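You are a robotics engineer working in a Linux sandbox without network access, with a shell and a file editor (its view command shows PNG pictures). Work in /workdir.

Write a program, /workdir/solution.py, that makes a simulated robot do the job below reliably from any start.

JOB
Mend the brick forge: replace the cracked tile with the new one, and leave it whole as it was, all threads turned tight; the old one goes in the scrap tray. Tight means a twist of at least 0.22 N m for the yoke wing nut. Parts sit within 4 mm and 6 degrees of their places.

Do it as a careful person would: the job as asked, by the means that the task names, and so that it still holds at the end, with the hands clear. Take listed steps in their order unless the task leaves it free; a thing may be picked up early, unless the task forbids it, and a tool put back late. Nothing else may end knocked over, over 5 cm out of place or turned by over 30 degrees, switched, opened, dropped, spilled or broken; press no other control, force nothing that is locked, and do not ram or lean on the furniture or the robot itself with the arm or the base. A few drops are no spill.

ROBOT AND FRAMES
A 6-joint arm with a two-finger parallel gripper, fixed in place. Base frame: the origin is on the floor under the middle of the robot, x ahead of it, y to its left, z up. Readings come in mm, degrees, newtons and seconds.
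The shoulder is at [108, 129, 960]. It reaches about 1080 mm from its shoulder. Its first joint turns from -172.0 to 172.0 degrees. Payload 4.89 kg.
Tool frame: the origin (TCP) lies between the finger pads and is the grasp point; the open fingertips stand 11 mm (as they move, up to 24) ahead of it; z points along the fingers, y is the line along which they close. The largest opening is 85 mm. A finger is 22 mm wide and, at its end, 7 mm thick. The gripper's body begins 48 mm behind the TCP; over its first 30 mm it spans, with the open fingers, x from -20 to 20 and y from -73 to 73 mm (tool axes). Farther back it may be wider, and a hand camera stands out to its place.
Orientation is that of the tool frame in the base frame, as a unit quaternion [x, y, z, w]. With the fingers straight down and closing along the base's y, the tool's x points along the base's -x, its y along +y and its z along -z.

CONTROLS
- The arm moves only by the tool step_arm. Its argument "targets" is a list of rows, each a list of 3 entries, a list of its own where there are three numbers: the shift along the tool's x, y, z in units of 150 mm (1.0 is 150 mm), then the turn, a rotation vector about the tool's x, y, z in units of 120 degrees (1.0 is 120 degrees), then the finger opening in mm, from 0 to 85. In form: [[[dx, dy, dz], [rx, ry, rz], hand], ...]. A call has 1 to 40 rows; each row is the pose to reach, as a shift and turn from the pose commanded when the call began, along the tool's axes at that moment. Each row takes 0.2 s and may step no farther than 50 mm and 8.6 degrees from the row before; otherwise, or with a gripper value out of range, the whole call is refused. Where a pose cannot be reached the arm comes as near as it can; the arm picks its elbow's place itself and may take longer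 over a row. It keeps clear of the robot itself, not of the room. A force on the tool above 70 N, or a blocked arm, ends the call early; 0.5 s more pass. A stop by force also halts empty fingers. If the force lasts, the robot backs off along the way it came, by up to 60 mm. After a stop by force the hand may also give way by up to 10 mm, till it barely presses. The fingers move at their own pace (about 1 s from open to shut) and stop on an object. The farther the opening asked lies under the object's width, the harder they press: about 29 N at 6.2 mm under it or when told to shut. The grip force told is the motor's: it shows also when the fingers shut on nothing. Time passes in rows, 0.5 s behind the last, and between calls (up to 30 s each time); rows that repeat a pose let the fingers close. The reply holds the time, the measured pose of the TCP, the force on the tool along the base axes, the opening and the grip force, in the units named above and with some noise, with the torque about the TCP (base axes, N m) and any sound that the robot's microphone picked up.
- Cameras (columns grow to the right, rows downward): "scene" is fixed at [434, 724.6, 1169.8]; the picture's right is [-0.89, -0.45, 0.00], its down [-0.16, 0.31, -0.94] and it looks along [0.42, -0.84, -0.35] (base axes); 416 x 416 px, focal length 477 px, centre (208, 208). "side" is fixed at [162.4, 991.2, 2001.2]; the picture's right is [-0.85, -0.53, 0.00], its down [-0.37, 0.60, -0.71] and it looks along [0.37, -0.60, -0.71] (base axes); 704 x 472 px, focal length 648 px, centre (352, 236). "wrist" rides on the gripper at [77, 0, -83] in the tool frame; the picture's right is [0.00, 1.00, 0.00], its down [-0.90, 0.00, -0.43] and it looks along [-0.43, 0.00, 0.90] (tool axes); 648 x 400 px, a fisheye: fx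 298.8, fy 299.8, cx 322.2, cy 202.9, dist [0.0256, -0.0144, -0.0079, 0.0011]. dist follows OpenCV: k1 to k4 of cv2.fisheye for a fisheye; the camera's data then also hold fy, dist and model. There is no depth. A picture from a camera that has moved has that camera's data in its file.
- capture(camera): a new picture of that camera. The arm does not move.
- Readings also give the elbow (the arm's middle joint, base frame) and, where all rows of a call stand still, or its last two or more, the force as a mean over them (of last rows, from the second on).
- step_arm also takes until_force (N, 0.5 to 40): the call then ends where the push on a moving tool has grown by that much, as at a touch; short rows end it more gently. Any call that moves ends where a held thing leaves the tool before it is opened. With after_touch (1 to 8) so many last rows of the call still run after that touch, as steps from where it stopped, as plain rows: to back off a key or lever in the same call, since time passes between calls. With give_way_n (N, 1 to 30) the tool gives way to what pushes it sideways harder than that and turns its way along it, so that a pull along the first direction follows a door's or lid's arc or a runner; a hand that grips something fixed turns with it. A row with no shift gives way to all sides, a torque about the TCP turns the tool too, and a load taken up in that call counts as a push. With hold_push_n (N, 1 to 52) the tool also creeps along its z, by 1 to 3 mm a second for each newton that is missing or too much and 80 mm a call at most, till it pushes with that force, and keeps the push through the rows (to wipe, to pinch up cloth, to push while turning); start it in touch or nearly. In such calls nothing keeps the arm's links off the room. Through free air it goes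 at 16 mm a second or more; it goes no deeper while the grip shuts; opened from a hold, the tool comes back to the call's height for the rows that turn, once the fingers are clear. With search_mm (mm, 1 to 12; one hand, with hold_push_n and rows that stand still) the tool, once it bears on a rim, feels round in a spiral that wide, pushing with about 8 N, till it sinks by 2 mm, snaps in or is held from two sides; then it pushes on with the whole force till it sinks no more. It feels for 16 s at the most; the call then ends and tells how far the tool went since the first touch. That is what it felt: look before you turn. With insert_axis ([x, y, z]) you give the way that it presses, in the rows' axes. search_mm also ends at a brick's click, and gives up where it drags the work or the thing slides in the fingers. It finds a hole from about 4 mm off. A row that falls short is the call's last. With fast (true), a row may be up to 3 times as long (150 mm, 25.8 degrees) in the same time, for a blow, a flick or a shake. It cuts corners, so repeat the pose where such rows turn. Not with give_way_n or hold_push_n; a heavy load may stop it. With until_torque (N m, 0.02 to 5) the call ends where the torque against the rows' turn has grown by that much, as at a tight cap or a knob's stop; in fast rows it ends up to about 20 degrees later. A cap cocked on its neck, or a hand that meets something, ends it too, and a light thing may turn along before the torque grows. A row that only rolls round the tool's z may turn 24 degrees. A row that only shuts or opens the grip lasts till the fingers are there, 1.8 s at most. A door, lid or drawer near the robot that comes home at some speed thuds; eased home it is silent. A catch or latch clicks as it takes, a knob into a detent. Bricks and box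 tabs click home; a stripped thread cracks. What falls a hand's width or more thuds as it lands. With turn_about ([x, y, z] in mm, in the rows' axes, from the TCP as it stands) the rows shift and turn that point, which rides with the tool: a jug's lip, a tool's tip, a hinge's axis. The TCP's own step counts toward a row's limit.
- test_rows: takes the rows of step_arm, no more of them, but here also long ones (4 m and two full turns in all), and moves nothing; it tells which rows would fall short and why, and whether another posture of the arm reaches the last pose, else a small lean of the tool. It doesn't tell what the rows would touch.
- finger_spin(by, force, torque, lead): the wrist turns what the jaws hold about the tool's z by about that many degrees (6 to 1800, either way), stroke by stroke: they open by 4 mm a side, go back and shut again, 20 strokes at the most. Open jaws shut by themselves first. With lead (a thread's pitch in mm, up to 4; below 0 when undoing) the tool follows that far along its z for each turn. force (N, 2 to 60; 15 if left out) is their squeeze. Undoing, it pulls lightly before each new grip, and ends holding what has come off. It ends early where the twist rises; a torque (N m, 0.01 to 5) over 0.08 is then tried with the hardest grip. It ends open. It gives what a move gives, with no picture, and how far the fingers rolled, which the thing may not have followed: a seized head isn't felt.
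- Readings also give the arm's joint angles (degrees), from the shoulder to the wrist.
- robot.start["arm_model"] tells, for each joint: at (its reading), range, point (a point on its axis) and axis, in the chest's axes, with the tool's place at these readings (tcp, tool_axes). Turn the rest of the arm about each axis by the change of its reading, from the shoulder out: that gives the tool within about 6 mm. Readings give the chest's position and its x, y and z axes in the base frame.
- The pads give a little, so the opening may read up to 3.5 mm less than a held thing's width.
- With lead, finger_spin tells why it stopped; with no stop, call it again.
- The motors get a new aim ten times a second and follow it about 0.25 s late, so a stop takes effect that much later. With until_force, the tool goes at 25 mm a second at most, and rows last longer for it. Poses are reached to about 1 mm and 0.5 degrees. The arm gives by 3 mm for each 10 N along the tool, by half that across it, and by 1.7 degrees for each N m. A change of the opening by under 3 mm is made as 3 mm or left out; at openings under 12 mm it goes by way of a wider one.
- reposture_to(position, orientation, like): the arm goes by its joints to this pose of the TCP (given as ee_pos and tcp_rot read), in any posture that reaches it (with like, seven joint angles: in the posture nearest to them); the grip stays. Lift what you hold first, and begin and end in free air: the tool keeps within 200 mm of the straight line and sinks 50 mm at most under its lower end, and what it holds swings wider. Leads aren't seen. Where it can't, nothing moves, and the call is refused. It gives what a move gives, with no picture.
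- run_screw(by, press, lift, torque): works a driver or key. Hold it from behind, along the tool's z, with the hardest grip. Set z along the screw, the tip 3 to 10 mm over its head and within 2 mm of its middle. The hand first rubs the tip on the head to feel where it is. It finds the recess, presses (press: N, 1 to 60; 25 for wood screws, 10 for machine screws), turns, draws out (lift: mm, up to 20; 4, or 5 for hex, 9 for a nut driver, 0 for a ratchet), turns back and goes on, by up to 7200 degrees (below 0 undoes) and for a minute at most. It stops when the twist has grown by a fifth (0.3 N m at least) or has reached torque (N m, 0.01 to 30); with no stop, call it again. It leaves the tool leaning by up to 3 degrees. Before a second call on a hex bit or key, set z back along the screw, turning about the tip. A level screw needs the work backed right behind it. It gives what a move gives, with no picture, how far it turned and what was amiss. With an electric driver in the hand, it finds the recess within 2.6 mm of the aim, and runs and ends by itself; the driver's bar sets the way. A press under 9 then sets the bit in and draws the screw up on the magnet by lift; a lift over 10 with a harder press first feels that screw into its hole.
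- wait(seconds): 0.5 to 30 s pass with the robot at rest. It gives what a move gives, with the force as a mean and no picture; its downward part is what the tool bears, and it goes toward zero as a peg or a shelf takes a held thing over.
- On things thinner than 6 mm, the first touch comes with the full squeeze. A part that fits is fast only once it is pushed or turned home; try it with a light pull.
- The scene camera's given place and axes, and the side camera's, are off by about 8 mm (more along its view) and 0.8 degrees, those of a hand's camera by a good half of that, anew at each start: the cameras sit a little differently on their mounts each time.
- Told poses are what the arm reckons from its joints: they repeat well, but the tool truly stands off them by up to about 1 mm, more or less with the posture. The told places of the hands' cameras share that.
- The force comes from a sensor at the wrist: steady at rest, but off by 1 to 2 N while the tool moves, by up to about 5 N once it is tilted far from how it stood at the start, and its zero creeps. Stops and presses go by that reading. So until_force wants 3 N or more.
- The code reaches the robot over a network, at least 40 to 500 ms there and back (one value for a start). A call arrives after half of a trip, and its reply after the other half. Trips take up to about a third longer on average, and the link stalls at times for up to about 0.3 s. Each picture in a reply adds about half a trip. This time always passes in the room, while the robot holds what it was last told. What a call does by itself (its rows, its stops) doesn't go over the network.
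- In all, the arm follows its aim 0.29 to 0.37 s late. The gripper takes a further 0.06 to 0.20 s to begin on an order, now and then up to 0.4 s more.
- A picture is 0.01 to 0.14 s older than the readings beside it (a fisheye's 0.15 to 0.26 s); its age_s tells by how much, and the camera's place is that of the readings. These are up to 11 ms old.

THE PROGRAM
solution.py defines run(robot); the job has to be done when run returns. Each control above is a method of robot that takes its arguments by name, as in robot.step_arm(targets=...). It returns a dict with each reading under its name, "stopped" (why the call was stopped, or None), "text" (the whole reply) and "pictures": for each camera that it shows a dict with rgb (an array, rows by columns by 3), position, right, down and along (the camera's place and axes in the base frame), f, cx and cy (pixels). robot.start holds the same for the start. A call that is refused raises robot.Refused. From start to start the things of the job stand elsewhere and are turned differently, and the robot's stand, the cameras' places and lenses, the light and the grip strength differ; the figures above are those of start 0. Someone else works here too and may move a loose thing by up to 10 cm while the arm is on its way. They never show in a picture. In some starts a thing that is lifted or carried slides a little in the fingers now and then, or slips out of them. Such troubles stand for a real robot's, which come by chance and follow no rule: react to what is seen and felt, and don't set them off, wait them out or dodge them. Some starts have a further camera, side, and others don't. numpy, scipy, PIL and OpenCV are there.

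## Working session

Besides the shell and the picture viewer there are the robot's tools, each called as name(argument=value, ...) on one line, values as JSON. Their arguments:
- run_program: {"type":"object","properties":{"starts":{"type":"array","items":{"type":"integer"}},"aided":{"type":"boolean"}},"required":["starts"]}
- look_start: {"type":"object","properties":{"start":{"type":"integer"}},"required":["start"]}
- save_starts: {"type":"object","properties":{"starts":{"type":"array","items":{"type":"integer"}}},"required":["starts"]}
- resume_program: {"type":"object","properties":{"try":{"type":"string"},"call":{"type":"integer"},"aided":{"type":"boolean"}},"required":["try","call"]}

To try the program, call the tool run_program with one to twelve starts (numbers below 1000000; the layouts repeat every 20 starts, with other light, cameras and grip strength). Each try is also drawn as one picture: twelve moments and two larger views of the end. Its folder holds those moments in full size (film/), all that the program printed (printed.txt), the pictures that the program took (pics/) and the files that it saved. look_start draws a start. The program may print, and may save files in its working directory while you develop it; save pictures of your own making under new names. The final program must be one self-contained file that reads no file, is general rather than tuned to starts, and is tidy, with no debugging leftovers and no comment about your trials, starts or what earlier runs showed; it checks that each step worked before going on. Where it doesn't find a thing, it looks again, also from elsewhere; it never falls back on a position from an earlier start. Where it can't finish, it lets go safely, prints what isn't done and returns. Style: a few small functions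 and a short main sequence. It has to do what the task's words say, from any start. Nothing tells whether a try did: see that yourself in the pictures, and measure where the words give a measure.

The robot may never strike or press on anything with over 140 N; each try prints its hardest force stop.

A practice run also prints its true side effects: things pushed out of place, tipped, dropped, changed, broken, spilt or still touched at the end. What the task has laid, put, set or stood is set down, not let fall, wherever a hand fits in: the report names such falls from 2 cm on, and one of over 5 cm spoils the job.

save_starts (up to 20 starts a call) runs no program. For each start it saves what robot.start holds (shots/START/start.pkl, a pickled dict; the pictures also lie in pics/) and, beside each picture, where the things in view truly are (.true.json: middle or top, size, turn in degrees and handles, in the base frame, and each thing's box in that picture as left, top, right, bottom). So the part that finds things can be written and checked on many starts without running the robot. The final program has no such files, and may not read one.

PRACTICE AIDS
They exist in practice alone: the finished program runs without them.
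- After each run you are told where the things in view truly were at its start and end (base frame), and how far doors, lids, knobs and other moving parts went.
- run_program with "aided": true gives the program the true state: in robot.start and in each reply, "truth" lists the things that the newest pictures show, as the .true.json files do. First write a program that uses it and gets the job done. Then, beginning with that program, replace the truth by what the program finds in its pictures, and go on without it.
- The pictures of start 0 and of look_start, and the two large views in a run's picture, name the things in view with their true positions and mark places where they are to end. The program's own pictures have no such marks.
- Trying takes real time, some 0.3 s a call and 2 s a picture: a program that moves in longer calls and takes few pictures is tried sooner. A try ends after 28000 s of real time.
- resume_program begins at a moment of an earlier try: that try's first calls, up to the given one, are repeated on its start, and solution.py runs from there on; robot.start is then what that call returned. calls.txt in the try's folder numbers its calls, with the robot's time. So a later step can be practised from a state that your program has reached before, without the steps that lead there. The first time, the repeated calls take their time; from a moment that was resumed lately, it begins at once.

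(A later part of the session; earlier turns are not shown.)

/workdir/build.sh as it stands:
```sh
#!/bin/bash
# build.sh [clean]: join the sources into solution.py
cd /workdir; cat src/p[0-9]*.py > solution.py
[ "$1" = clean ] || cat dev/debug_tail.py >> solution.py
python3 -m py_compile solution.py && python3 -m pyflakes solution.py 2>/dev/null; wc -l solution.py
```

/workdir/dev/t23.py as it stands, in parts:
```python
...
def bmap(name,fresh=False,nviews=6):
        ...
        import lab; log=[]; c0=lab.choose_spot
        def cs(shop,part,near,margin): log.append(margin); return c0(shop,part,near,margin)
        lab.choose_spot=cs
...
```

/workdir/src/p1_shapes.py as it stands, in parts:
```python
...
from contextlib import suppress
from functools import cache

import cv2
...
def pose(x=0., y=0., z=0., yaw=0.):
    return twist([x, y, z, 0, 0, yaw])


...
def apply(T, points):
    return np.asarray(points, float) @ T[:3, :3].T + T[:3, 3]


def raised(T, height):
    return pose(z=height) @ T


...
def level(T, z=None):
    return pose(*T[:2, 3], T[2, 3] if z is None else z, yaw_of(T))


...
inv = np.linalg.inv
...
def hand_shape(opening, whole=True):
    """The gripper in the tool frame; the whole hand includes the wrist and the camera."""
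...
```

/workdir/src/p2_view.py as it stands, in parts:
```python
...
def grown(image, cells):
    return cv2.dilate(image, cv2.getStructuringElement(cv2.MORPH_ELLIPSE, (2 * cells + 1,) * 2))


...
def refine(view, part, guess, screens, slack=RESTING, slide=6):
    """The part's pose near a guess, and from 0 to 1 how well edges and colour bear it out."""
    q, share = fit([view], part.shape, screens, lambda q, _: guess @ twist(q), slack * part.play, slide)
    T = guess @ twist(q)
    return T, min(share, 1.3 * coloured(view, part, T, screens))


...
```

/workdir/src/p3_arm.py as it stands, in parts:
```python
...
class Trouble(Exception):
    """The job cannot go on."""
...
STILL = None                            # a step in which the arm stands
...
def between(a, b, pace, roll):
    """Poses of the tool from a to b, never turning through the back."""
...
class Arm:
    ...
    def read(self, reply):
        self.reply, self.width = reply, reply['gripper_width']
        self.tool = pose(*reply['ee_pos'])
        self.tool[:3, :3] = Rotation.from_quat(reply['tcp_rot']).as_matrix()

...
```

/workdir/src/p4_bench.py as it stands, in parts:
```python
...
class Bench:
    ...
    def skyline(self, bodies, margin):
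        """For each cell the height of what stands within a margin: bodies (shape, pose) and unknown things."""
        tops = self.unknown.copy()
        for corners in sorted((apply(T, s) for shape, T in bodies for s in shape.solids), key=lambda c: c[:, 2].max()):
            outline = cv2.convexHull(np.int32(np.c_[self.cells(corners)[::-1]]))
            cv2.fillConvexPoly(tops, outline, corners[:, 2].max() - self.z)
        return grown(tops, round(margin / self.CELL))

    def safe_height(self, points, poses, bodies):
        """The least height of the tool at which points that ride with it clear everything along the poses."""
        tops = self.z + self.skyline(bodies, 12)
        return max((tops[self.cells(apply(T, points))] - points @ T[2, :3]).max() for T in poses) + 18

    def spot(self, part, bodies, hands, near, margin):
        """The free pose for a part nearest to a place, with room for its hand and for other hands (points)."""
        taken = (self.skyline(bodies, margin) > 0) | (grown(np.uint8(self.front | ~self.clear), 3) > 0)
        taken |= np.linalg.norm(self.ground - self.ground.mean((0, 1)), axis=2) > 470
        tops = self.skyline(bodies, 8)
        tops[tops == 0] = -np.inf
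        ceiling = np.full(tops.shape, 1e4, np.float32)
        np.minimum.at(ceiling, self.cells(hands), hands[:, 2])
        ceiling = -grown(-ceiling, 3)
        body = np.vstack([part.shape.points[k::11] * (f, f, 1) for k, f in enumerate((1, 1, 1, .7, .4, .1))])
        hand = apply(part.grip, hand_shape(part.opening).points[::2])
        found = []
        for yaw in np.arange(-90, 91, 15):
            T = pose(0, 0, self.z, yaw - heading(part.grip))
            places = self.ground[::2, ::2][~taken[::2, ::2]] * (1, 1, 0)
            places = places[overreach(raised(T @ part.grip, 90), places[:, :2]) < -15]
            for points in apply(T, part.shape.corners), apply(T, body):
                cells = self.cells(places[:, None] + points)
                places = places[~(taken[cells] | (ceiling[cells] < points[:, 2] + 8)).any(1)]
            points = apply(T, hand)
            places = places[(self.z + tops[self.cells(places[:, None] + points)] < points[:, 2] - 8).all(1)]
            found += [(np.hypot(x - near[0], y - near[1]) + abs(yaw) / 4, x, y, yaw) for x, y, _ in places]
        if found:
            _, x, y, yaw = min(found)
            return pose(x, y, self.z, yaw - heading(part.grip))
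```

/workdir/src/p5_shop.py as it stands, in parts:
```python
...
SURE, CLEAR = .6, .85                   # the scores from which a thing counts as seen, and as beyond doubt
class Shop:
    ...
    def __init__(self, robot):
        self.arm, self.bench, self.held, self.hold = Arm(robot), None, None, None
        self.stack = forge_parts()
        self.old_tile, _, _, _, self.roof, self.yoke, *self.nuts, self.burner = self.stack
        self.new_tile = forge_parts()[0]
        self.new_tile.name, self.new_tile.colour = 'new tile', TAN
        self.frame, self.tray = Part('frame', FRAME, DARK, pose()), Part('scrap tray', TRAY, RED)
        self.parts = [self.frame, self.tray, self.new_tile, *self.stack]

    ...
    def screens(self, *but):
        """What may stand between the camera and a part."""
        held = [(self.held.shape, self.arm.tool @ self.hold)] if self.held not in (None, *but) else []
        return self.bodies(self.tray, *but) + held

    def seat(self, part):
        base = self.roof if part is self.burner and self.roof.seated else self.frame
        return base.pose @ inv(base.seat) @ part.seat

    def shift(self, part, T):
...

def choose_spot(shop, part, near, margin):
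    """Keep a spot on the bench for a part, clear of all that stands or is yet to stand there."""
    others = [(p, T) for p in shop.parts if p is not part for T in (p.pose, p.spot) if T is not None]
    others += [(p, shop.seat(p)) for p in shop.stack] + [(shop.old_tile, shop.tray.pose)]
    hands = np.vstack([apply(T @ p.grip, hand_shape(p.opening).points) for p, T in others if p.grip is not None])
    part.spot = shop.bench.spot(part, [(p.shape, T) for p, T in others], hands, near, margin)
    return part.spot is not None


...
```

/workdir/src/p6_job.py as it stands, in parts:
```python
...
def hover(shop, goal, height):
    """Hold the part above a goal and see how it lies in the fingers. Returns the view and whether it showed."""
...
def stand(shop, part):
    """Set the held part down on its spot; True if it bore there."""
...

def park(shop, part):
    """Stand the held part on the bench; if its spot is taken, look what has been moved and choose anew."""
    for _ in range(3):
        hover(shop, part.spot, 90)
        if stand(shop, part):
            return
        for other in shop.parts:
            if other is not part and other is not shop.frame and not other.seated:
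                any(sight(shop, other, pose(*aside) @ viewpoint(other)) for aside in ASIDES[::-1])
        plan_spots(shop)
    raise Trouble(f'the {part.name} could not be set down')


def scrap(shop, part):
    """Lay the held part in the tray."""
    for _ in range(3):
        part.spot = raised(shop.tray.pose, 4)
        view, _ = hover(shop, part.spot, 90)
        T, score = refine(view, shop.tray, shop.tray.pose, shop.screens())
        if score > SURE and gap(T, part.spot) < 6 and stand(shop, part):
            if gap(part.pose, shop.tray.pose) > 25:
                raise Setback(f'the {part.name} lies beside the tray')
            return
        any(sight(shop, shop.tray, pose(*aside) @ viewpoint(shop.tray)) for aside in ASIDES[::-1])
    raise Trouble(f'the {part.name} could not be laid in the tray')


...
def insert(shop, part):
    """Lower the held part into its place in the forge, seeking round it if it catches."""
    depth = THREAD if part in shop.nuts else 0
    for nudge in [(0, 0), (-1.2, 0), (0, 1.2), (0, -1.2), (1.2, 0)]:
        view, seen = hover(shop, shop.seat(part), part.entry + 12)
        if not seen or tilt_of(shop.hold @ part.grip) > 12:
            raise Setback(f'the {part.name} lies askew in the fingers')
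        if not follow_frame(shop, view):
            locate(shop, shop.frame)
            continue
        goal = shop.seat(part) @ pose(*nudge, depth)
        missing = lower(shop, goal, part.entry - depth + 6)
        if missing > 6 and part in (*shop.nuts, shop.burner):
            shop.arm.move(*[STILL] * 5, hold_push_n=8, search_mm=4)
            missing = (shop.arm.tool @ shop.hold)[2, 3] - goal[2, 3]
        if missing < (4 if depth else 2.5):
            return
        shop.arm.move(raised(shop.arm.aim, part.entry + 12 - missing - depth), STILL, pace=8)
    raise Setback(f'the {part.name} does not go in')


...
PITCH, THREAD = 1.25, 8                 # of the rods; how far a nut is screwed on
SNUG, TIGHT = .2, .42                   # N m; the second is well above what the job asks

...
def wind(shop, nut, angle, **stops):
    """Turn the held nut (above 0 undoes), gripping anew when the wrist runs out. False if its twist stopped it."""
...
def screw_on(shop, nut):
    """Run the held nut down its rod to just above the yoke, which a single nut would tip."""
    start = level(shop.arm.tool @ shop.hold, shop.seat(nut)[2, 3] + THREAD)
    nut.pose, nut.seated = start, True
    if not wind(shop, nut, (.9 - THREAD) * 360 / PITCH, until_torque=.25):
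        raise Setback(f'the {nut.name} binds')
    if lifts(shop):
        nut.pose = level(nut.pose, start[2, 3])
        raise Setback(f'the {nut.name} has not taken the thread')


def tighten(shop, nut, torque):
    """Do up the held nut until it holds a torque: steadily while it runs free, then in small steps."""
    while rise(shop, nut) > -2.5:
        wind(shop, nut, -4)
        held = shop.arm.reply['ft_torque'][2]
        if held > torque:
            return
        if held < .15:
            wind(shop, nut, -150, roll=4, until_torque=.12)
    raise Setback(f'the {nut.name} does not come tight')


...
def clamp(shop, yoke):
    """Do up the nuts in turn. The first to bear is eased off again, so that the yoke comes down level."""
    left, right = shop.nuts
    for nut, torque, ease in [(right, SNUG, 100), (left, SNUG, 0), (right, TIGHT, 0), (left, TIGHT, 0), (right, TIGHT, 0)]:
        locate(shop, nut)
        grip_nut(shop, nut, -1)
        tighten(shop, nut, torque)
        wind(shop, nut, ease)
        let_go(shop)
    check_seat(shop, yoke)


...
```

```bash
cd /workdir; python3 - <<'E'
p='src/p5_shop.py'; s=open(p).read()
s=s.replace("""    def seat(self, part):
        base = self.roof if part is self.burner and self.roof.seated else self.frame
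        return base.pose @ inv(base.seat) @ part.seat
""","""    def guides(self, part):
        \"\"\"The parts in the forge that a part goes into or between.\"\"\"
        return [p for p in {self.burner: [self.roof], self.back: self.walls}.get(part, []) if p.seated]

    def seat(self, part):
        return level(np.mean([p.pose @ inv(p.seat) @ part.seat for p in self.guides(part) or [self.frame]], 0))
""")
s=s.replace("""        self.old_tile, _, _, _, self.roof, self.yoke, *self.nuts, self.burner = self.stack
""","""        self.old_tile, *self.walls, self.back, self.roof, self.yoke = self.stack[:6]
        *self.nuts, self.burner = self.stack[6:]
""")
a=s.index("def choose_spot")
s=s[:a]+'''def choose_spot(shop, part, spots, near, margin):
    """A spot on the bench for a part, clear of all that stands there or has a spot or a seat there."""
    others = [(p, T) for p in shop.parts if p is not part for T in (p.pose, spots.get(p)) if T is not None]
    others += [(p, shop.seat(p)) for p in shop.stack] + [(shop.old_tile, shop.tray.pose)]
    hands = np.vstack([apply(T @ p.grip, hand_shape(p.opening).points) for p, T in others if p.grip is not None])
    return shop.bench.spot(part, [(p.shape, T) for p, T in others], hands, near, margin)


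def plan_spots(shop):
    """Spots for all parts that are still to come off, the largest first and as far apart as there is room."""
    parts = [p for p in (shop.new_tile, *shop.stack[1:]) if p is shop.held or p.seated and shop.old_tile.seated]
    parts.sort(key=lambda p: -np.ptp(p.shape.corners[:, :2], axis=0).prod())
    for margin, angle in product((24, 20, 16, 12, 8), range(0, 360, 18)):
        near, spots = apply(shop.frame.pose @ pose(yaw=angle), (500 if angle else 0, 0, 0)), {}
        for part in parts:
            spots[part] = choose_spot(shop, part, spots, near, margin)
            if spots[part] is None:
                break
        else:
            for part in parts:
                part.spot = spots[part]
            return
    raise Trouble('there is no room for the parts on the bench')
'''
open(p,'w').write(s)
p='src/p1_shapes.py'; s=open(p).read()
s=s.replace("from functools import cache","from functools import cache\nfrom itertools import product")
open(p,'w').write(s)
p='src/p4_bench.py'; s=open(p).read()
s=s.replace("for T in poses) + 18","for T in poses) + 28")
open(p,'w').write(s)
p='src/p6_job.py'; s=open(p).read()
a=s.index("def park"); b=s.index("def scrap")
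s=s[:a]+'''def park(shop, part):
    """Stand the held part on the bench; where something is twice in the way, choose another spot."""
    for _ in range(3):
        for _ in range(2):
            hover(shop, part.spot, 90)
            if stand(shop, part):
                return
        shop.bench.unknown = shop.bench.skyline([(part.shape, raised(part.spot, 30))], 0)
        plan_spots(shop)
    raise Trouble(f'the {part.name} could not be set down')


'''+s[b:]
s=s.replace("""        view, seen = hover(shop, shop.seat(part), part.entry + 12)
""","""        view, seen = hover(shop, shop.seat(part), part.entry + 20)
""")
s=s.replace("""            continue
        goal = shop.seat(part) @""","""            continue
        for guide in shop.guides(part):
            T, score = refine(view, guide, guide.pose, shop.screens(guide))
            guide.pose = T if score > CLEAR else guide.pose
        goal = shop.seat(part) @""")
s=s.replace("part.entry + 12 - missing - depth), STILL, pace=8)","part.entry + 20 - missing - depth), STILL, pace=8)")
s=s.replace("SNUG, TIGHT = .2, .42 ","SNUG, TIGHT = .17, .38")
s=s.replace("(.9 - THREAD)","(.7 - THREAD)")
s=s.replace("[(right, SNUG, 100), (left, SNUG, 0), (right, TIGHT, 0), (left, TIGHT, 0), (right, TIGHT, 0)]","[(right, SNUG, 50), (left, SNUG, 0), (right, TIGHT, 0), (left, TIGHT, 0), (right, .3, 0)]")
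s=s.replace("roll=4, until_torque=.12","roll=3, until_torque=.12").replace("wind(shop, nut, -150,","wind(shop, nut, -110,")
open(p,'w').write(s)
E
cd dev; sed -i 's/def cs(shop,part,near,margin): log.append(margin); return c0(shop,part,near,margin)/def cs(*a): log.append(a[-1]); return c0(*a)/' t23.py; python3 t23.py -f 016_start{1,2,6,7,8,9,11,15,16,18,19,20} 015_start3 015_start4 | cut -c5- | paste -s; grep -n "def lower" -A16 ../src/p6_job.py | head -5
```

```text
start1 margin 16 5s	start2 margin 20 1s	start6 margin 20 2s	start7 margin 24 1s	start8 margin 24 1s	start9 margin 24 0s	start11 margin 8 5s	start15 margin 24 1s	start16 margin 24 1s	start18 margin 24 2s	start19 margin 16 3s	start20 margin 20 4s	start3 margin 24 0s	start4 margin 24 1s
131:def lower(shop, goal, height=None):
132-    """Lower the held part to a pose until it bears, yielding to chamfers. Returns the height still missing."""
133-    arm, target = shop.arm, goal @ inv(shop.hold)
134-    if height:
135-        arm.move(raised(target, height), STILL, pace=20)
```

```bash
cd /workdir; python3 - <<'E'
p='src/p4_bench.py'; s=open(p).read()
s=s.replace("(grown(np.uint8(self.front | ~self.clear), 3) > 0)","(grown(np.uint8(self.front), margin // 8) > 0)")
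open(p,'w').write(s)
p='src/p5_shop.py'; s=open(p).read()
s=s.replace("product((24, 20, 16, 12, 8),","product((24, 20, 16, 12, 8, 4),")
open(p,'w').write(s)
E
cd dev; python3 t23.py -f 016_start{1,11,19,2,6,20} | cut -c5- | paste -s
```

```text
start1 margin 16 5s	start11 margin 12 4s	start19 margin 16 2s	start2 margin 20 2s	start6 margin 20 2s	start20 margin 20 3s
```

View /tmp/a.png

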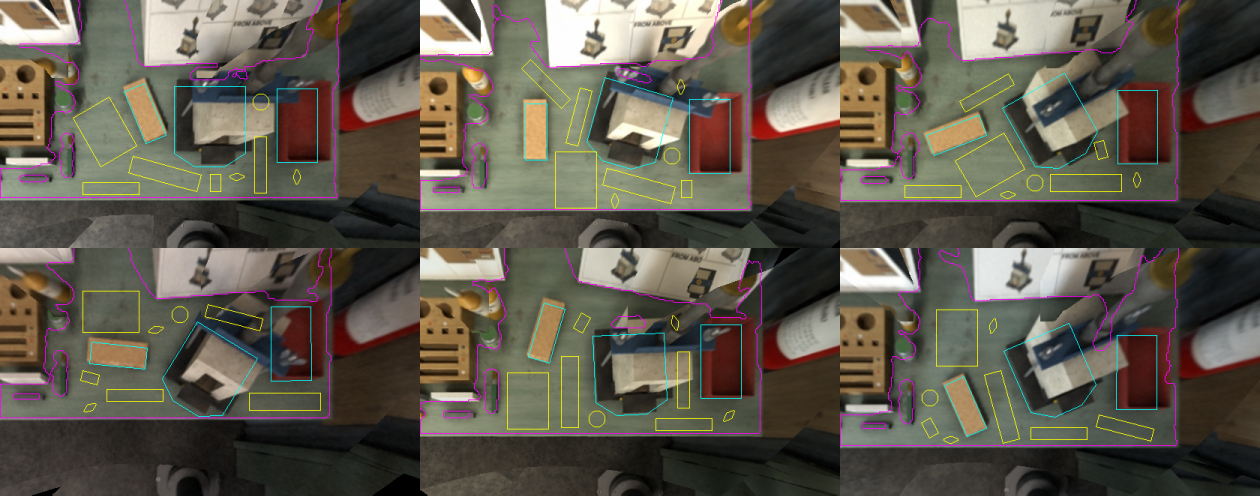

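```bash
cd /workdir; ./build.sh; cd dev; python3 t22.py | tail -1
```

```text
1147 solution.py
145
```

run_program(starts=[21,23,25,30,32,33,34,15,36,37,19,40], aided=true)

```text
start 21: the program ran to its end; ended at 1488 s after 592 calls; force stops 0; side effects: none; picture: runs/017_start21/film.png
truly, at the start (base frame, mm): brick forge frame middle [858.0, 47.0, 818.0], turned -90.0 degrees; new tile middle [893.0, 220.0, 750.0], turned -67.0 degrees; stepped wall brick middle [875.0, 8.0, 806.0], turned -90.0 degrees; stepped wall brick middle [876.0, 86.0, 806.0], turned 90.0 degrees; roof brick middle [876.0, 47.0, 876.0], turned -90.0 degrees; clamp yoke middle [876.0, 47.0, 879.0], turned -90.0 degrees; gas burner tube middle [875.0, 47.0, 935.0], turned -90.0 degrees; yoke wing nut middle [876.0, 127.0, 886.0], turned -90.0 degrees; yoke wing nut middle [875.0, -33.0, 886.0], turned -90.0 degrees; cracked tile middle [876.0, 47.0, 776.0], turned -90.0 degrees; scrap tray top [860.0, -185.0, 744.0], turned -90.0 degrees
truly, at the end (base frame, mm): brick forge frame middle [858.0, 47.0, 818.0], turned -90.0 degrees; new tile middle [876.0, 47.0, 776.0], turned -90.0 degrees; stepped wall brick middle [875.0, 8.0, 806.0], turned -90.0 degrees; stepped wall brick middle [875.0, 87.0, 806.0], turned 90.0 degrees; roof brick middle [875.0, 47.0, 876.0], turned -90.0 degrees; clamp yoke middle [875.0, 48.0, 879.0], turned -90.0 degrees; gas burner tube middle [875.0, 47.0, 935.0], turned -90.0 degrees; yoke wing nut middle [876.0, 127.0, 886.0], turned -170.0 degrees; yoke wing nut middle [875.0, -33.0, 886.0], turned -115.0 degrees; cracked tile middle [860.0, -186.0, 754.0], turned -90.0 degrees; scrap tray top [860.0, -185.0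, 744.0], turned -90.0 degrees
The forge is mended.

start 23: the program ran to its end; ended at 1418 s after 606 calls; force stops 0; side effects: none; picture: runs/017_start23/film.png
truly, at the start (base frame, mm): brick forge frame middle [793.0, -20.0, 818.0], turned -76.0 degrees; new tile middle [761.0, 174.0, 750.0], turned -98.0 degrees; stepped wall brick middle [819.0, -53.0, 806.0], turned -76.0 degrees; stepped wall brick middle [801.0, 22.0, 806.0], turned 104.0 degrees; roof brick middle [810.0, -15.0, 876.0], turned -76.0 degrees; clamp yoke middle [810.0, -15.0, 879.0], turned -76.0 degrees; gas burner tube middle [810.0, -15.0, 935.0], turned -76.0 degrees; yoke wing nut middle [791.0, 62.0, 886.0], turned -76.0 degrees; yoke wing nut middle [829.0, -93.0, 886.0], turned -76.0 degrees; cracked tile middle [810.0, -15.0, 776.0], turned -76.0 degrees; scrap tray top [810.0, -285.0, 744.0], turned -90.0 degrees
truly, at the end (base frame, mm): brick forge frame middle [793.0, -20.0, 818.0], turned -76.0 degrees; new tile middle [810.0, -16.0, 776.0], turned -76.0 degrees; stepped wall brick middle [818.0, -54.0, 806.0], turned -76.0 degrees; stepped wall brick middle [800.0, 23.0, 806.0], turned 104.0 degrees; roof brick middle [810.0, -15.0, 876.0], turned -76.0 degrees; clamp yoke middle [809.0, -15.0, 879.0], turned -76.0 degrees; gas burner tube middle [810.0, -15.0, 935.0], turned -76.0 degrees; yoke wing nut middle [791.0, 62.0, 886.0], turned -148.0 degrees; yoke wing nut middle [829.0, -93.0, 886.0], turned -100.0 degrees; cracked tile middle [810.0, -286.0, 754.0], turned -90.0 degrees; scrap tray top [810.0, -285.0, 744.0], turned -90.0 degrees
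The forge is mended.

start 25: the program ran to its end; ended at 1447 s after 606 calls; force stops 0; side effects: none; picture: runs/017_start25/film.png
truly, at the start (base frame, mm): brick forge frame middle [770.0, 145.0, 818.0], turned -69.0 degrees; new tile middle [767.0, 402.0, 750.0], turned 135.0 degrees; stepped wall brick middle [800.0, 115.0, 806.0], turned -69.0 degrees; stepped wall brick middle [772.0, 188.0, 806.0], turned 111.0 degrees; roof brick middle [786.0, 151.0, 876.0], turned -69.0 degrees; clamp yoke middle [786.0, 151.0, 879.0], turned -69.0 degrees; gas burner tube middle [786.0, 151.0, 935.0], turned -69.0 degrees; yoke wing nut middle [758.0, 226.0, 886.0], turned -69.0 degrees; yoke wing nut middle [815.0, 77.0, 886.0], turned -69.0 degrees; cracked tile middle [786.0, 151.0, 776.0], turned -69.0 degrees; scrap tray top [710.0, -85.0, 744.0], turned -90.0 degrees; scrap tray middle [710.0, -85.0, 755.0], turned -90.0 degrees
truly, at the end (base frame, mm): brick forge frame middle [770.0, 145.0, 818.0], turned -69.0 degrees; new tile middle [786.0, 151.0, 776.0], turned 111.0 degrees; stepped wall brick middle [799.0, 114.0, 806.0], turned -69.0 degrees; stepped wall brick middle [771.0, 188.0, 806.0], turned 111.0 degrees; roof brick middle [786.0, 152.0, 876.0], turned -69.0 degrees; clamp yoke middle [786.0, 151.0, 879.0], turned -69.0 degrees; gas burner tube middle [786.0, 151.0, 935.0], turned -69.0 degrees; yoke wing nut middle [757.0, 226.0, 886.0], turned -154.0 degrees; yoke wing nut middle [815.0, 77.0, 886.0], turned -91.0 degrees; cracked tile middle [711.0, -86.0, 754.0], turned -89.0 degrees; scrap tray top [710.0, -85.0, 744.0], turned -90.0 degrees; scrap tray middle [710.0, -85.0, 755.0], turned -90.0 degrees
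The forge is mended.

start 30: the program ran to its end; ended at 754 s after 296 calls; force stops 0; side effects: none; picture: runs/017_start30/film.png
truly, at the start (base frame, mm): brick forge frame middle [851.0, -65.0, 818.0], turned -95.0 degrees; new tile middle [761.0, 141.0, 750.0], turned -99.0 degrees; stepped wall brick middle [866.0, -105.0, 806.0], turned -95.0 degrees; stepped wall brick middle [872.0, -27.0, 806.0], turned 85.0 degrees; roof brick middle [869.0, -66.0, 876.0], turned -95.0 degrees; clamp yoke middle [869.0, -66.0, 879.0], turned -95.0 degrees; gas burner tube middle [869.0, -66.0, 935.0], turned -95.0 degrees; yoke wing nut middle [875.0, 14.0, 886.0], turned -95.0 degrees; yoke wing nut middle [862.0, -146.0, 886.0], turned -95.0 degrees; cracked tile middle [869.0, -66.0, 776.0], turned -95.0 degrees; scrap tray top [810.0, -285.0, 744.0], turned -90.0 degrees
truly, at the end (base frame, mm): brick forge frame middle [851.0, -65.0, 818.0], turned -94.0 degrees; new tile middle [753.0, 171.0, 750.0], turned -97.0 degrees; stepped wall brick middle [772.0, 238.0, 780.0], turned -90.0 degrees; stepped wall brick middle [693.0, -187.0, 780.0], turned 150.0 degrees; back brick middle [646.0, 165.0, 769.0], turned 75.0 degrees; roof brick middle [926.0, 142.0, 770.0], turned -15.0 degrees; clamp yoke middle [677.0, -10.0, 749.0], turned 75.0 degrees; gas burner tube middle [661.0, -347.0, 821.0], turned -60.0 degrees; yoke wing nut middle [645.0, -138.0, 751.0], turned -15.0 degrees; yoke wing nut middle [637.0, 70.0, 751.0], turned 61.0 degrees; cracked tile middle [811.0, -285.0, 754.0], turned -90.0 degrees; scrap tray top [810.0, -285.0, 744.0], turned -90.0 degrees
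Trying again: the fingers met something on their way to the new tile.
Trying again: the fingers met something on their way to the new tile.
Trying again: the fingers met something on their way to the new tile.
Trying again: the fingers met something on their way to the new tile.
Trying again: the fingers met something on their way to the new tile.
Stopped: could not install the new tile. Not done: install the new tile, install the left wall, install the right wall, install the back brick, install the roof, install the yoke, install the left wing nut, install the right wing nut, clamp the yoke, install the burner

start 32: the program ran to its end; ended at 1373 s after 605 calls; force stops 0; side effects: none; picture: runs/017_start32/film.png
truly, at the start (base frame, mm): brick forge frame middle [783.0, 142.0, 818.0], turned -70.0 degrees; new tile middle [844.0, 351.0, 750.0], turned 66.0 degrees; stepped wall brick middle [813.0, 112.0, 806.0], turned -70.0 degrees; stepped wall brick middle [785.0, 185.0, 806.0], turned 110.0 degrees; roof brick middle [799.0, 148.0, 876.0], turned -70.0 degrees; clamp yoke middle [799.0, 148.0, 879.0], turned -70.0 degrees; gas burner tube middle [799.0, 148.0, 935.0], turned -70.0 degrees; yoke wing nut middle [771.0, 223.0, 886.0], turned -70.0 degrees; yoke wing nut middle [827.0, 73.0, 886.0], turned -70.0 degrees; cracked tile middle [799.0, 148.0, 776.0], turned -70.0 degrees; scrap tray top [810.0, -135.0, 744.0], turned -90.0 degrees
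truly, at the end (base frame, mm): brick forge frame middle [783.0, 142.0, 818.0], turned -70.0 degrees; new tile middle [799.0, 148.0, 776.0], turned 111.0 degrees; stepped wall brick middle [812.0, 111.0, 806.0], turned -70.0 degrees; stepped wall brick middle [785.0, 184.0, 806.0], turned 111.0 degrees; roof brick middle [800.0, 148.0, 876.0], turned -70.0 degrees; clamp yoke middle [799.0, 149.0, 879.0], turned -69.0 degrees; gas burner tube middle [799.0, 148.0, 935.0], turned -75.0 degrees; yoke wing nut middle [771.0, 223.0, 886.0], turned -148.0 degrees; yoke wing nut middle [827.0, 73.0, 886.0], turned -93.0 degrees; cracked tile middle [811.0, -136.0, 754.0], turned -90.0 degrees; scrap tray top [810.0, -135.0, 744.0], turned -90.0 degrees; scrap tray middle [810.0, -135.0, 755.0], turned -90.0 degrees
The forge is mended.

start 33: the program ran to its end; ended at 1350 s after 588 calls; force stops 0; side effects: none; picture: runs/017_start33/film.png
truly, at the start (base frame, mm): brick forge frame middle [827.0, 37.0, 818.0], turned -86.0 degrees; new tile middle [934.0, 261.0, 750.0], turned 116.0 degrees; stepped wall brick middle [847.0, -1.0, 806.0], turned -86.0 degrees; stepped wall brick middle [842.0, 77.0, 806.0], turned 94.0 degrees; roof brick middle [844.0, 38.0, 876.0], turned -86.0 degrees; clamp yoke middle [844.0, 38.0, 879.0], turned -86.0 degrees; gas burner tube middle [844.0, 38.0, 935.0], turned -86.0 degrees; yoke wing nut middle [839.0, 118.0, 886.0], turned -86.0 degrees; yoke wing nut middle [850.0, -42.0, 886.0], turned -86.0 degrees; cracked tile middle [844.0, 38.0, 776.0], turned -86.0 degrees; scrap tray top [860.0, -185.0, 744.0], turned -90.0 degrees; door middle [99.0, -546.0, 999.0], turned to 0.0 degrees (shut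 0.0, open 100.0)
truly, at the end (base frame, mm): brick forge frame middle [826.0, 37.0, 818.0], turned -86.0 degrees; new tile middle [844.0, 39.0, 776.0], turned 94.0 degrees; stepped wall brick middle [846.0, -1.0, 806.0], turned -86.0 degrees; stepped wall brick middle [841.0, 77.0, 806.0], turned 94.0 degrees; roof brick middle [845.0, 38.0, 876.0], turned -86.0 degrees; clamp yoke middle [844.0, 38.0, 879.0], turned -86.0 degrees; gas burner tube middle [845.0, 38.0, 935.0], turned -86.0 degrees; yoke wing nut middle [838.0, 118.0, 886.0], turned -153.0 degrees; yoke wing nut middle [849.0, -42.0, 886.0], turned -108.0 degrees; cracked tile middle [860.0, -185.0, 754.0], turned -90.0 degrees; scrap tray top [860.0, -185.0, 744.0], turned -90.0 degrees
truly, parts that move: door turns from 0 (shut) to 100 (open) degrees: 0 at the start, 0 to 0 on the way, 0 at the end
The forge is mended.

start 34: the program ran to its end; ended at 1358 s after 606 calls; force stops 0; side effects: none; picture: runs/017_start34/film.png
truly, at the start (base frame, mm): brick forge frame middle [743.0, 75.0, 818.0], turned -77.0 degrees; new tile middle [654.0, 354.0, 750.0], turned 73.0 degrees; stepped wall brick middle [768.0, 41.0, 806.0], turned -77.0 degrees; stepped wall brick middle [751.0, 117.0, 806.0], turned 103.0 degrees; roof brick middle [759.0, 79.0, 876.0], turned -77.0 degrees; clamp yoke middle [759.0, 79.0, 879.0], turned -77.0 degrees; gas burner tube middle [759.0, 79.0, 935.0], turned -77.0 degrees; yoke wing nut middle [741.0, 157.0, 886.0], turned -77.0 degrees; yoke wing nut middle [778.0, 1.0, 886.0], turned -77.0 degrees; cracked tile middle [760.0, 79.0, 776.0], turned -77.0 degrees; scrap tray top [710.0, -135.0, 744.0], turned -90.0 degrees
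truly, at the end (base frame, mm): brick forge frame middle [742.0, 75.0, 818.0], turned -77.0 degrees; new tile middle [759.0, 79.0, 776.0], turned 104.0 degrees; stepped wall brick middle [767.0, 40.0, 806.0], turned -76.0 degrees; stepped wall brick middle [749.0, 117.0, 806.0], turned 104.0 degrees; roof brick middle [759.0, 78.0, 876.0], turned -76.0 degrees; clamp yoke middle [759.0, 80.0, 879.0], turned -77.0 degrees; gas burner tube middle [758.0, 77.0, 935.0], turned -77.0 degrees; yoke wing nut middle [740.0, 157.0, 886.0], turned -146.0 degrees; yoke wing nut middle [777.0, 1.0, 886.0], turned -102.0 degrees; cracked tile middle [711.0, -138.0, 754.0], turned -90.0 degrees; scrap tray top [710.0, -135.0, 744.0], turned -90.0 degrees; scrap tray middle [710.0, -135.0, 755.0], turned -90.0 degrees
Trying again: the yoke is not in the fingers.
The forge is mended.

start 15: the program ran to its end; ended at 1356 s after 613 calls; force stops 0; side effects: none; picture: runs/017_start15/film.png
truly, at the start (base frame, mm): brick forge frame middle [743.0, 86.0, 818.0], turned -90.0 degrees; new tile middle [671.0, 290.0, 750.0], turned 74.0 degrees; stepped wall brick middle [760.0, 47.0, 806.0], turned -90.0 degrees; stepped wall brick middle [760.0, 125.0, 806.0], turned 90.0 degrees; roof brick middle [760.0, 86.0, 876.0], turned -90.0 degrees; clamp yoke middle [760.0, 86.0, 879.0], turned -90.0 degrees; gas burner tube middle [760.0, 86.0, 935.0], turned -90.0 degrees; yoke wing nut middle [761.0, 166.0, 886.0], turned -90.0 degrees; yoke wing nut middle [760.0, 6.0, 886.0], turned -90.0 degrees; cracked tile middle [760.0, 86.0, 776.0], turned -90.0 degrees; scrap tray top [760.0, -135.0, 744.0], turned -90.0 degrees; scrap tray middle [760.0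, -135.0, 755.0], turned -90.0 degrees; fire extinguisher middle [849.0, -425.0, 859.0], turned 180.0 degrees
truly, at the end (base frame, mm): brick forge frame middle [743.0, 86.0, 818.0], turned -90.0 degrees; new tile middle [761.0, 86.0, 776.0], turned 90.0 degrees; stepped wall brick middle [759.0, 47.0, 806.0], turned -90.0 degrees; stepped wall brick middle [759.0, 126.0, 806.0], turned 90.0 degrees; roof brick middle [761.0, 86.0, 876.0], turned -90.0 degrees; clamp yoke middle [761.0, 86.0, 879.0], turned -90.0 degrees; gas burner tube middle [760.0, 86.0, 935.0], turned -90.0 degrees; yoke wing nut middle [760.0, 166.0, 886.0], turned -160.0 degrees; yoke wing nut middle [760.0, 6.0, 886.0], turned -115.0 degrees; cracked tile middle [763.0, -135.0, 754.0], turned -90.0 degrees; scrap tray top [762.0, -135.0, 744.0], turned -90.0 degrees; scrap tray middle [762.0, -135.0, 755.0], turned -90.0 degrees
Trying again: the roof is not in the fingers.
Trying again: the fingers met something on their way to the yoke.
Trying again: the fingers met something on their way to the yoke.
The forge is mended.

start 36: the program ran to its end; ended at 1383 s after 603 calls; force stops 0; side effects: none; picture: runs/017_start36/film.png
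truly, at the start (base frame, mm): brick forge frame middle [795.0, 12.0, 818.0], turned -97.0 degrees; new tile middle [758.0, 279.0, 750.0], turned -33.0 degrees; stepped wall brick middle [808.0, -29.0, 806.0], turned -97.0 degrees; stepped wall brick middle [817.0, 48.0, 806.0], turned 83.0 degrees; roof brick middle [813.0, 10.0, 876.0], turned -97.0 degrees; clamp yoke middle [813.0, 10.0, 879.0], turned -97.0 degrees; gas burner tube middle [812.0, 10.0, 935.0], turned -97.0 degrees; yoke wing nut middle [822.0, 89.0, 886.0], turned -97.0 degrees; yoke wing nut middle [803.0, -70.0, 886.0], turned -97.0 degrees; cracked tile middle [813.0, 10.0, 776.0], turned -97.0 degrees; scrap tray top [810.0, -185.0, 744.0], turned -90.0 degrees
truly, at the end (base frame, mm): brick forge frame middle [795.0, 12.0, 818.0], turned -97.0 degrees; new tile middle [813.0, 10.0, 776.0], turned -97.0 degrees; stepped wall brick middle [808.0, -29.0, 806.0], turned -97.0 degrees; stepped wall brick middle [816.0, 49.0, 806.0], turned 83.0 degrees; roof brick middle [813.0, 10.0, 876.0], turned -97.0 degrees; clamp yoke middle [812.0, 10.0, 879.0], turned -97.0 degrees; gas burner tube middle [813.0, 9.0, 935.0], turned -97.0 degrees; yoke wing nut middle [822.0, 89.0, 886.0], turned -180.0 degrees; yoke wing nut middle [803.0, -70.0, 886.0], turned -117.0 degrees; cracked tile middle [810.0, -186.0, 754.0], turned -90.0 degrees; scrap tray top [810.0, -185.0, 744.0], turned -90.0 degrees
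Trying again: the fingers met something on their way to the new tile.
The forge is mended.

start 37: the program ran to its end; ended at 1371 s after 605 calls; force stops 0; side effects: none; picture: runs/017_start37/film.png
truly, at the start (base frame, mm): brick forge frame middle [623.0, -9.0, 818.0], turned -86.0 degrees; new tile middle [606.0, 204.0, 750.0], turned 74.0 degrees; stepped wall brick middle [642.0, -47.0, 806.0], turned -86.0 degrees; stepped wall brick middle [638.0, 31.0, 806.0], turned 94.0 degrees; roof brick middle [640.0, -8.0, 876.0], turned -86.0 degrees; clamp yoke middle [640.0, -8.0, 879.0], turned -86.0 degrees; gas burner tube middle [640.0, -8.0, 935.0], turned -86.0 degrees; yoke wing nut middle [635.0, 71.0, 886.0], turned -86.0 degrees; yoke wing nut middle [645.0, -88.0, 886.0], turned -86.0 degrees; cracked tile middle [640.0, -8.0, 776.0], turned -86.0 degrees; scrap tray top [660.0, -235.0, 744.0], turned -90.0 degrees; scrap tray middle [660.0, -235.0, 755.0], turned -90.0 degrees
truly, at the end (base frame, mm): brick forge frame middle [622.0, -9.0, 818.0], turned -87.0 degrees; new tile middle [640.0, -8.0, 776.0], turned 94.0 degrees; stepped wall brick middle [642.0, -48.0, 806.0], turned -86.0 degrees; stepped wall brick middle [637.0, 31.0, 806.0], turned 93.0 degrees; roof brick middle [641.0, -8.0, 876.0], turned -87.0 degrees; clamp yoke middle [641.0, -8.0, 879.0], turned -87.0 degrees; gas burner tube middle [640.0, -8.0, 935.0], turned -87.0 degrees; yoke wing nut middle [635.0, 71.0, 886.0], turned -170.0 degrees; yoke wing nut middle [645.0, -88.0, 886.0], turned -111.0 degrees; cracked tile middle [661.0, -236.0, 754.0], turned -90.0 degrees; scrap tray top [660.0, -235.0, 744.0], turned -90.0 degrees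; scrap tray middle [660.0, -235.0, 755.0], turned -90.0 degrees
The forge is mended.

start 19: the program ran to its end; ended at 1558 s after 619 calls; force stops 0; side effects: none; picture: runs/017_start19/film.png
truly, at the start (base frame, mm): brick forge frame middle [864.0, -60.0, 818.0], turned -61.0 degrees; new tile middle [838.0, 198.0, 750.0], turned 21.0 degrees; stepped wall brick middle [898.0, -85.0, 806.0], turned -61.0 degrees; stepped wall brick middle [860.0, -17.0, 806.0], turned 119.0 degrees; back brick middle [932.0, -22.0, 815.0], turned -61.0 degrees; roof brick middle [879.0, -51.0, 876.0], turned -61.0 degrees; clamp yoke middle [879.0, -51.0, 879.0], turned -61.0 degrees; gas burner tube middle [879.0, -51.0, 935.0], turned -61.0 degrees; yoke wing nut middle [840.0, 19.0, 886.0], turned -61.0 degrees; yoke wing nut middle [918.0, -121.0, 886.0], turned -61.0 degrees; cracked tile middle [879.0, -51.0, 776.0], turned -61.0 degrees; scrap tray top [860.0, -285.0, 744.0], turned -90.0 degrees
truly, at the end (base frame, mm): brick forge frame middle [864.0, -60.0, 818.0], turned -61.0 degrees; new tile middle [879.0, -51.0, 776.0], turned 119.0 degrees; stepped wall brick middle [897.0, -86.0, 806.0], turned -61.0 degrees; stepped wall brick middle [859.0, -17.0, 806.0], turned 119.0 degrees; back brick middle [931.0, -22.0, 815.0], turned -61.0 degrees; roof brick middle [879.0, -51.0, 876.0], turned -61.0 degrees; clamp yoke middle [880.0, -52.0, 879.0], turned -61.0 degrees; gas burner tube middle [879.0, -51.0, 935.0], turned -15.0 degrees; yoke wing nut middle [840.0, 19.0, 886.0], turned -110.0 degrees; yoke wing nut middle [918.0, -121.0, 886.0], turned -109.0 degrees; cracked tile middle [860.0, -286.0, 754.0], turned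 -90.0 degrees; scrap tray top [860.0, -285.0, 744.0], turned -90.0 degrees
Trying again: the burner is not in the fingers.
Trying again: the new tile is not in the fingers.
The forge is mended.

start 40: the program ran to its end; ended at 1449 s after 605 calls; force stops 0; side effects: none; picture: runs/017_start40/film.png
truly, at the start (base frame, mm): brick forge frame middle [807.0, 39.0, 818.0], turned -67.0 degrees; new tile middle [720.0, 271.0, 750.0], turned -66.0 degrees; stepped wall brick middle [838.0, 10.0, 806.0], turned -67.0 degrees; stepped wall brick middle [807.0, 82.0, 806.0], turned 113.0 degrees; roof brick middle [823.0, 46.0, 876.0], turned -67.0 degrees; clamp yoke middle [823.0, 46.0, 879.0], turned -67.0 degrees; gas burner tube middle [823.0, 46.0, 935.0], turned -67.0 degrees; yoke wing nut middle [791.0, 120.0, 886.0], turned -67.0 degrees; yoke wing nut middle [854.0, -28.0, 886.0], turned -67.0 degrees; cracked tile middle [823.0, 46.0, 776.0], turned -67.0 degrees; scrap tray top [810.0, -185.0, 744.0], turned -90.0 degrees
truly, at the end (base frame, mm): brick forge frame middle [806.0, 39.0, 818.0], turned -67.0 degrees; new tile middle [823.0, 46.0, 776.0], turned -67.0 degrees; stepped wall brick middle [837.0, 9.0, 806.0], turned -67.0 degrees; stepped wall brick middle [807.0, 82.0, 806.0], turned 113.0 degrees; roof brick middle [822.0, 47.0, 876.0], turned -67.0 degrees; clamp yoke middle [822.0, 46.0, 879.0], turned -67.0 degrees; gas burner tube middle [822.0, 46.0, 935.0], turned -67.0 degrees; yoke wing nut middle [791.0, 120.0, 886.0], turned -146.0 degrees; yoke wing nut middle [854.0, -28.0, 886.0], turned -88.0 degrees; cracked tile middle [811.0, -186.0, 754.0], turned -90.0 degrees; scrap tray top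 [810.0, -185.0, 744.0], turned -90.0 degrees
The forge is mended.
```

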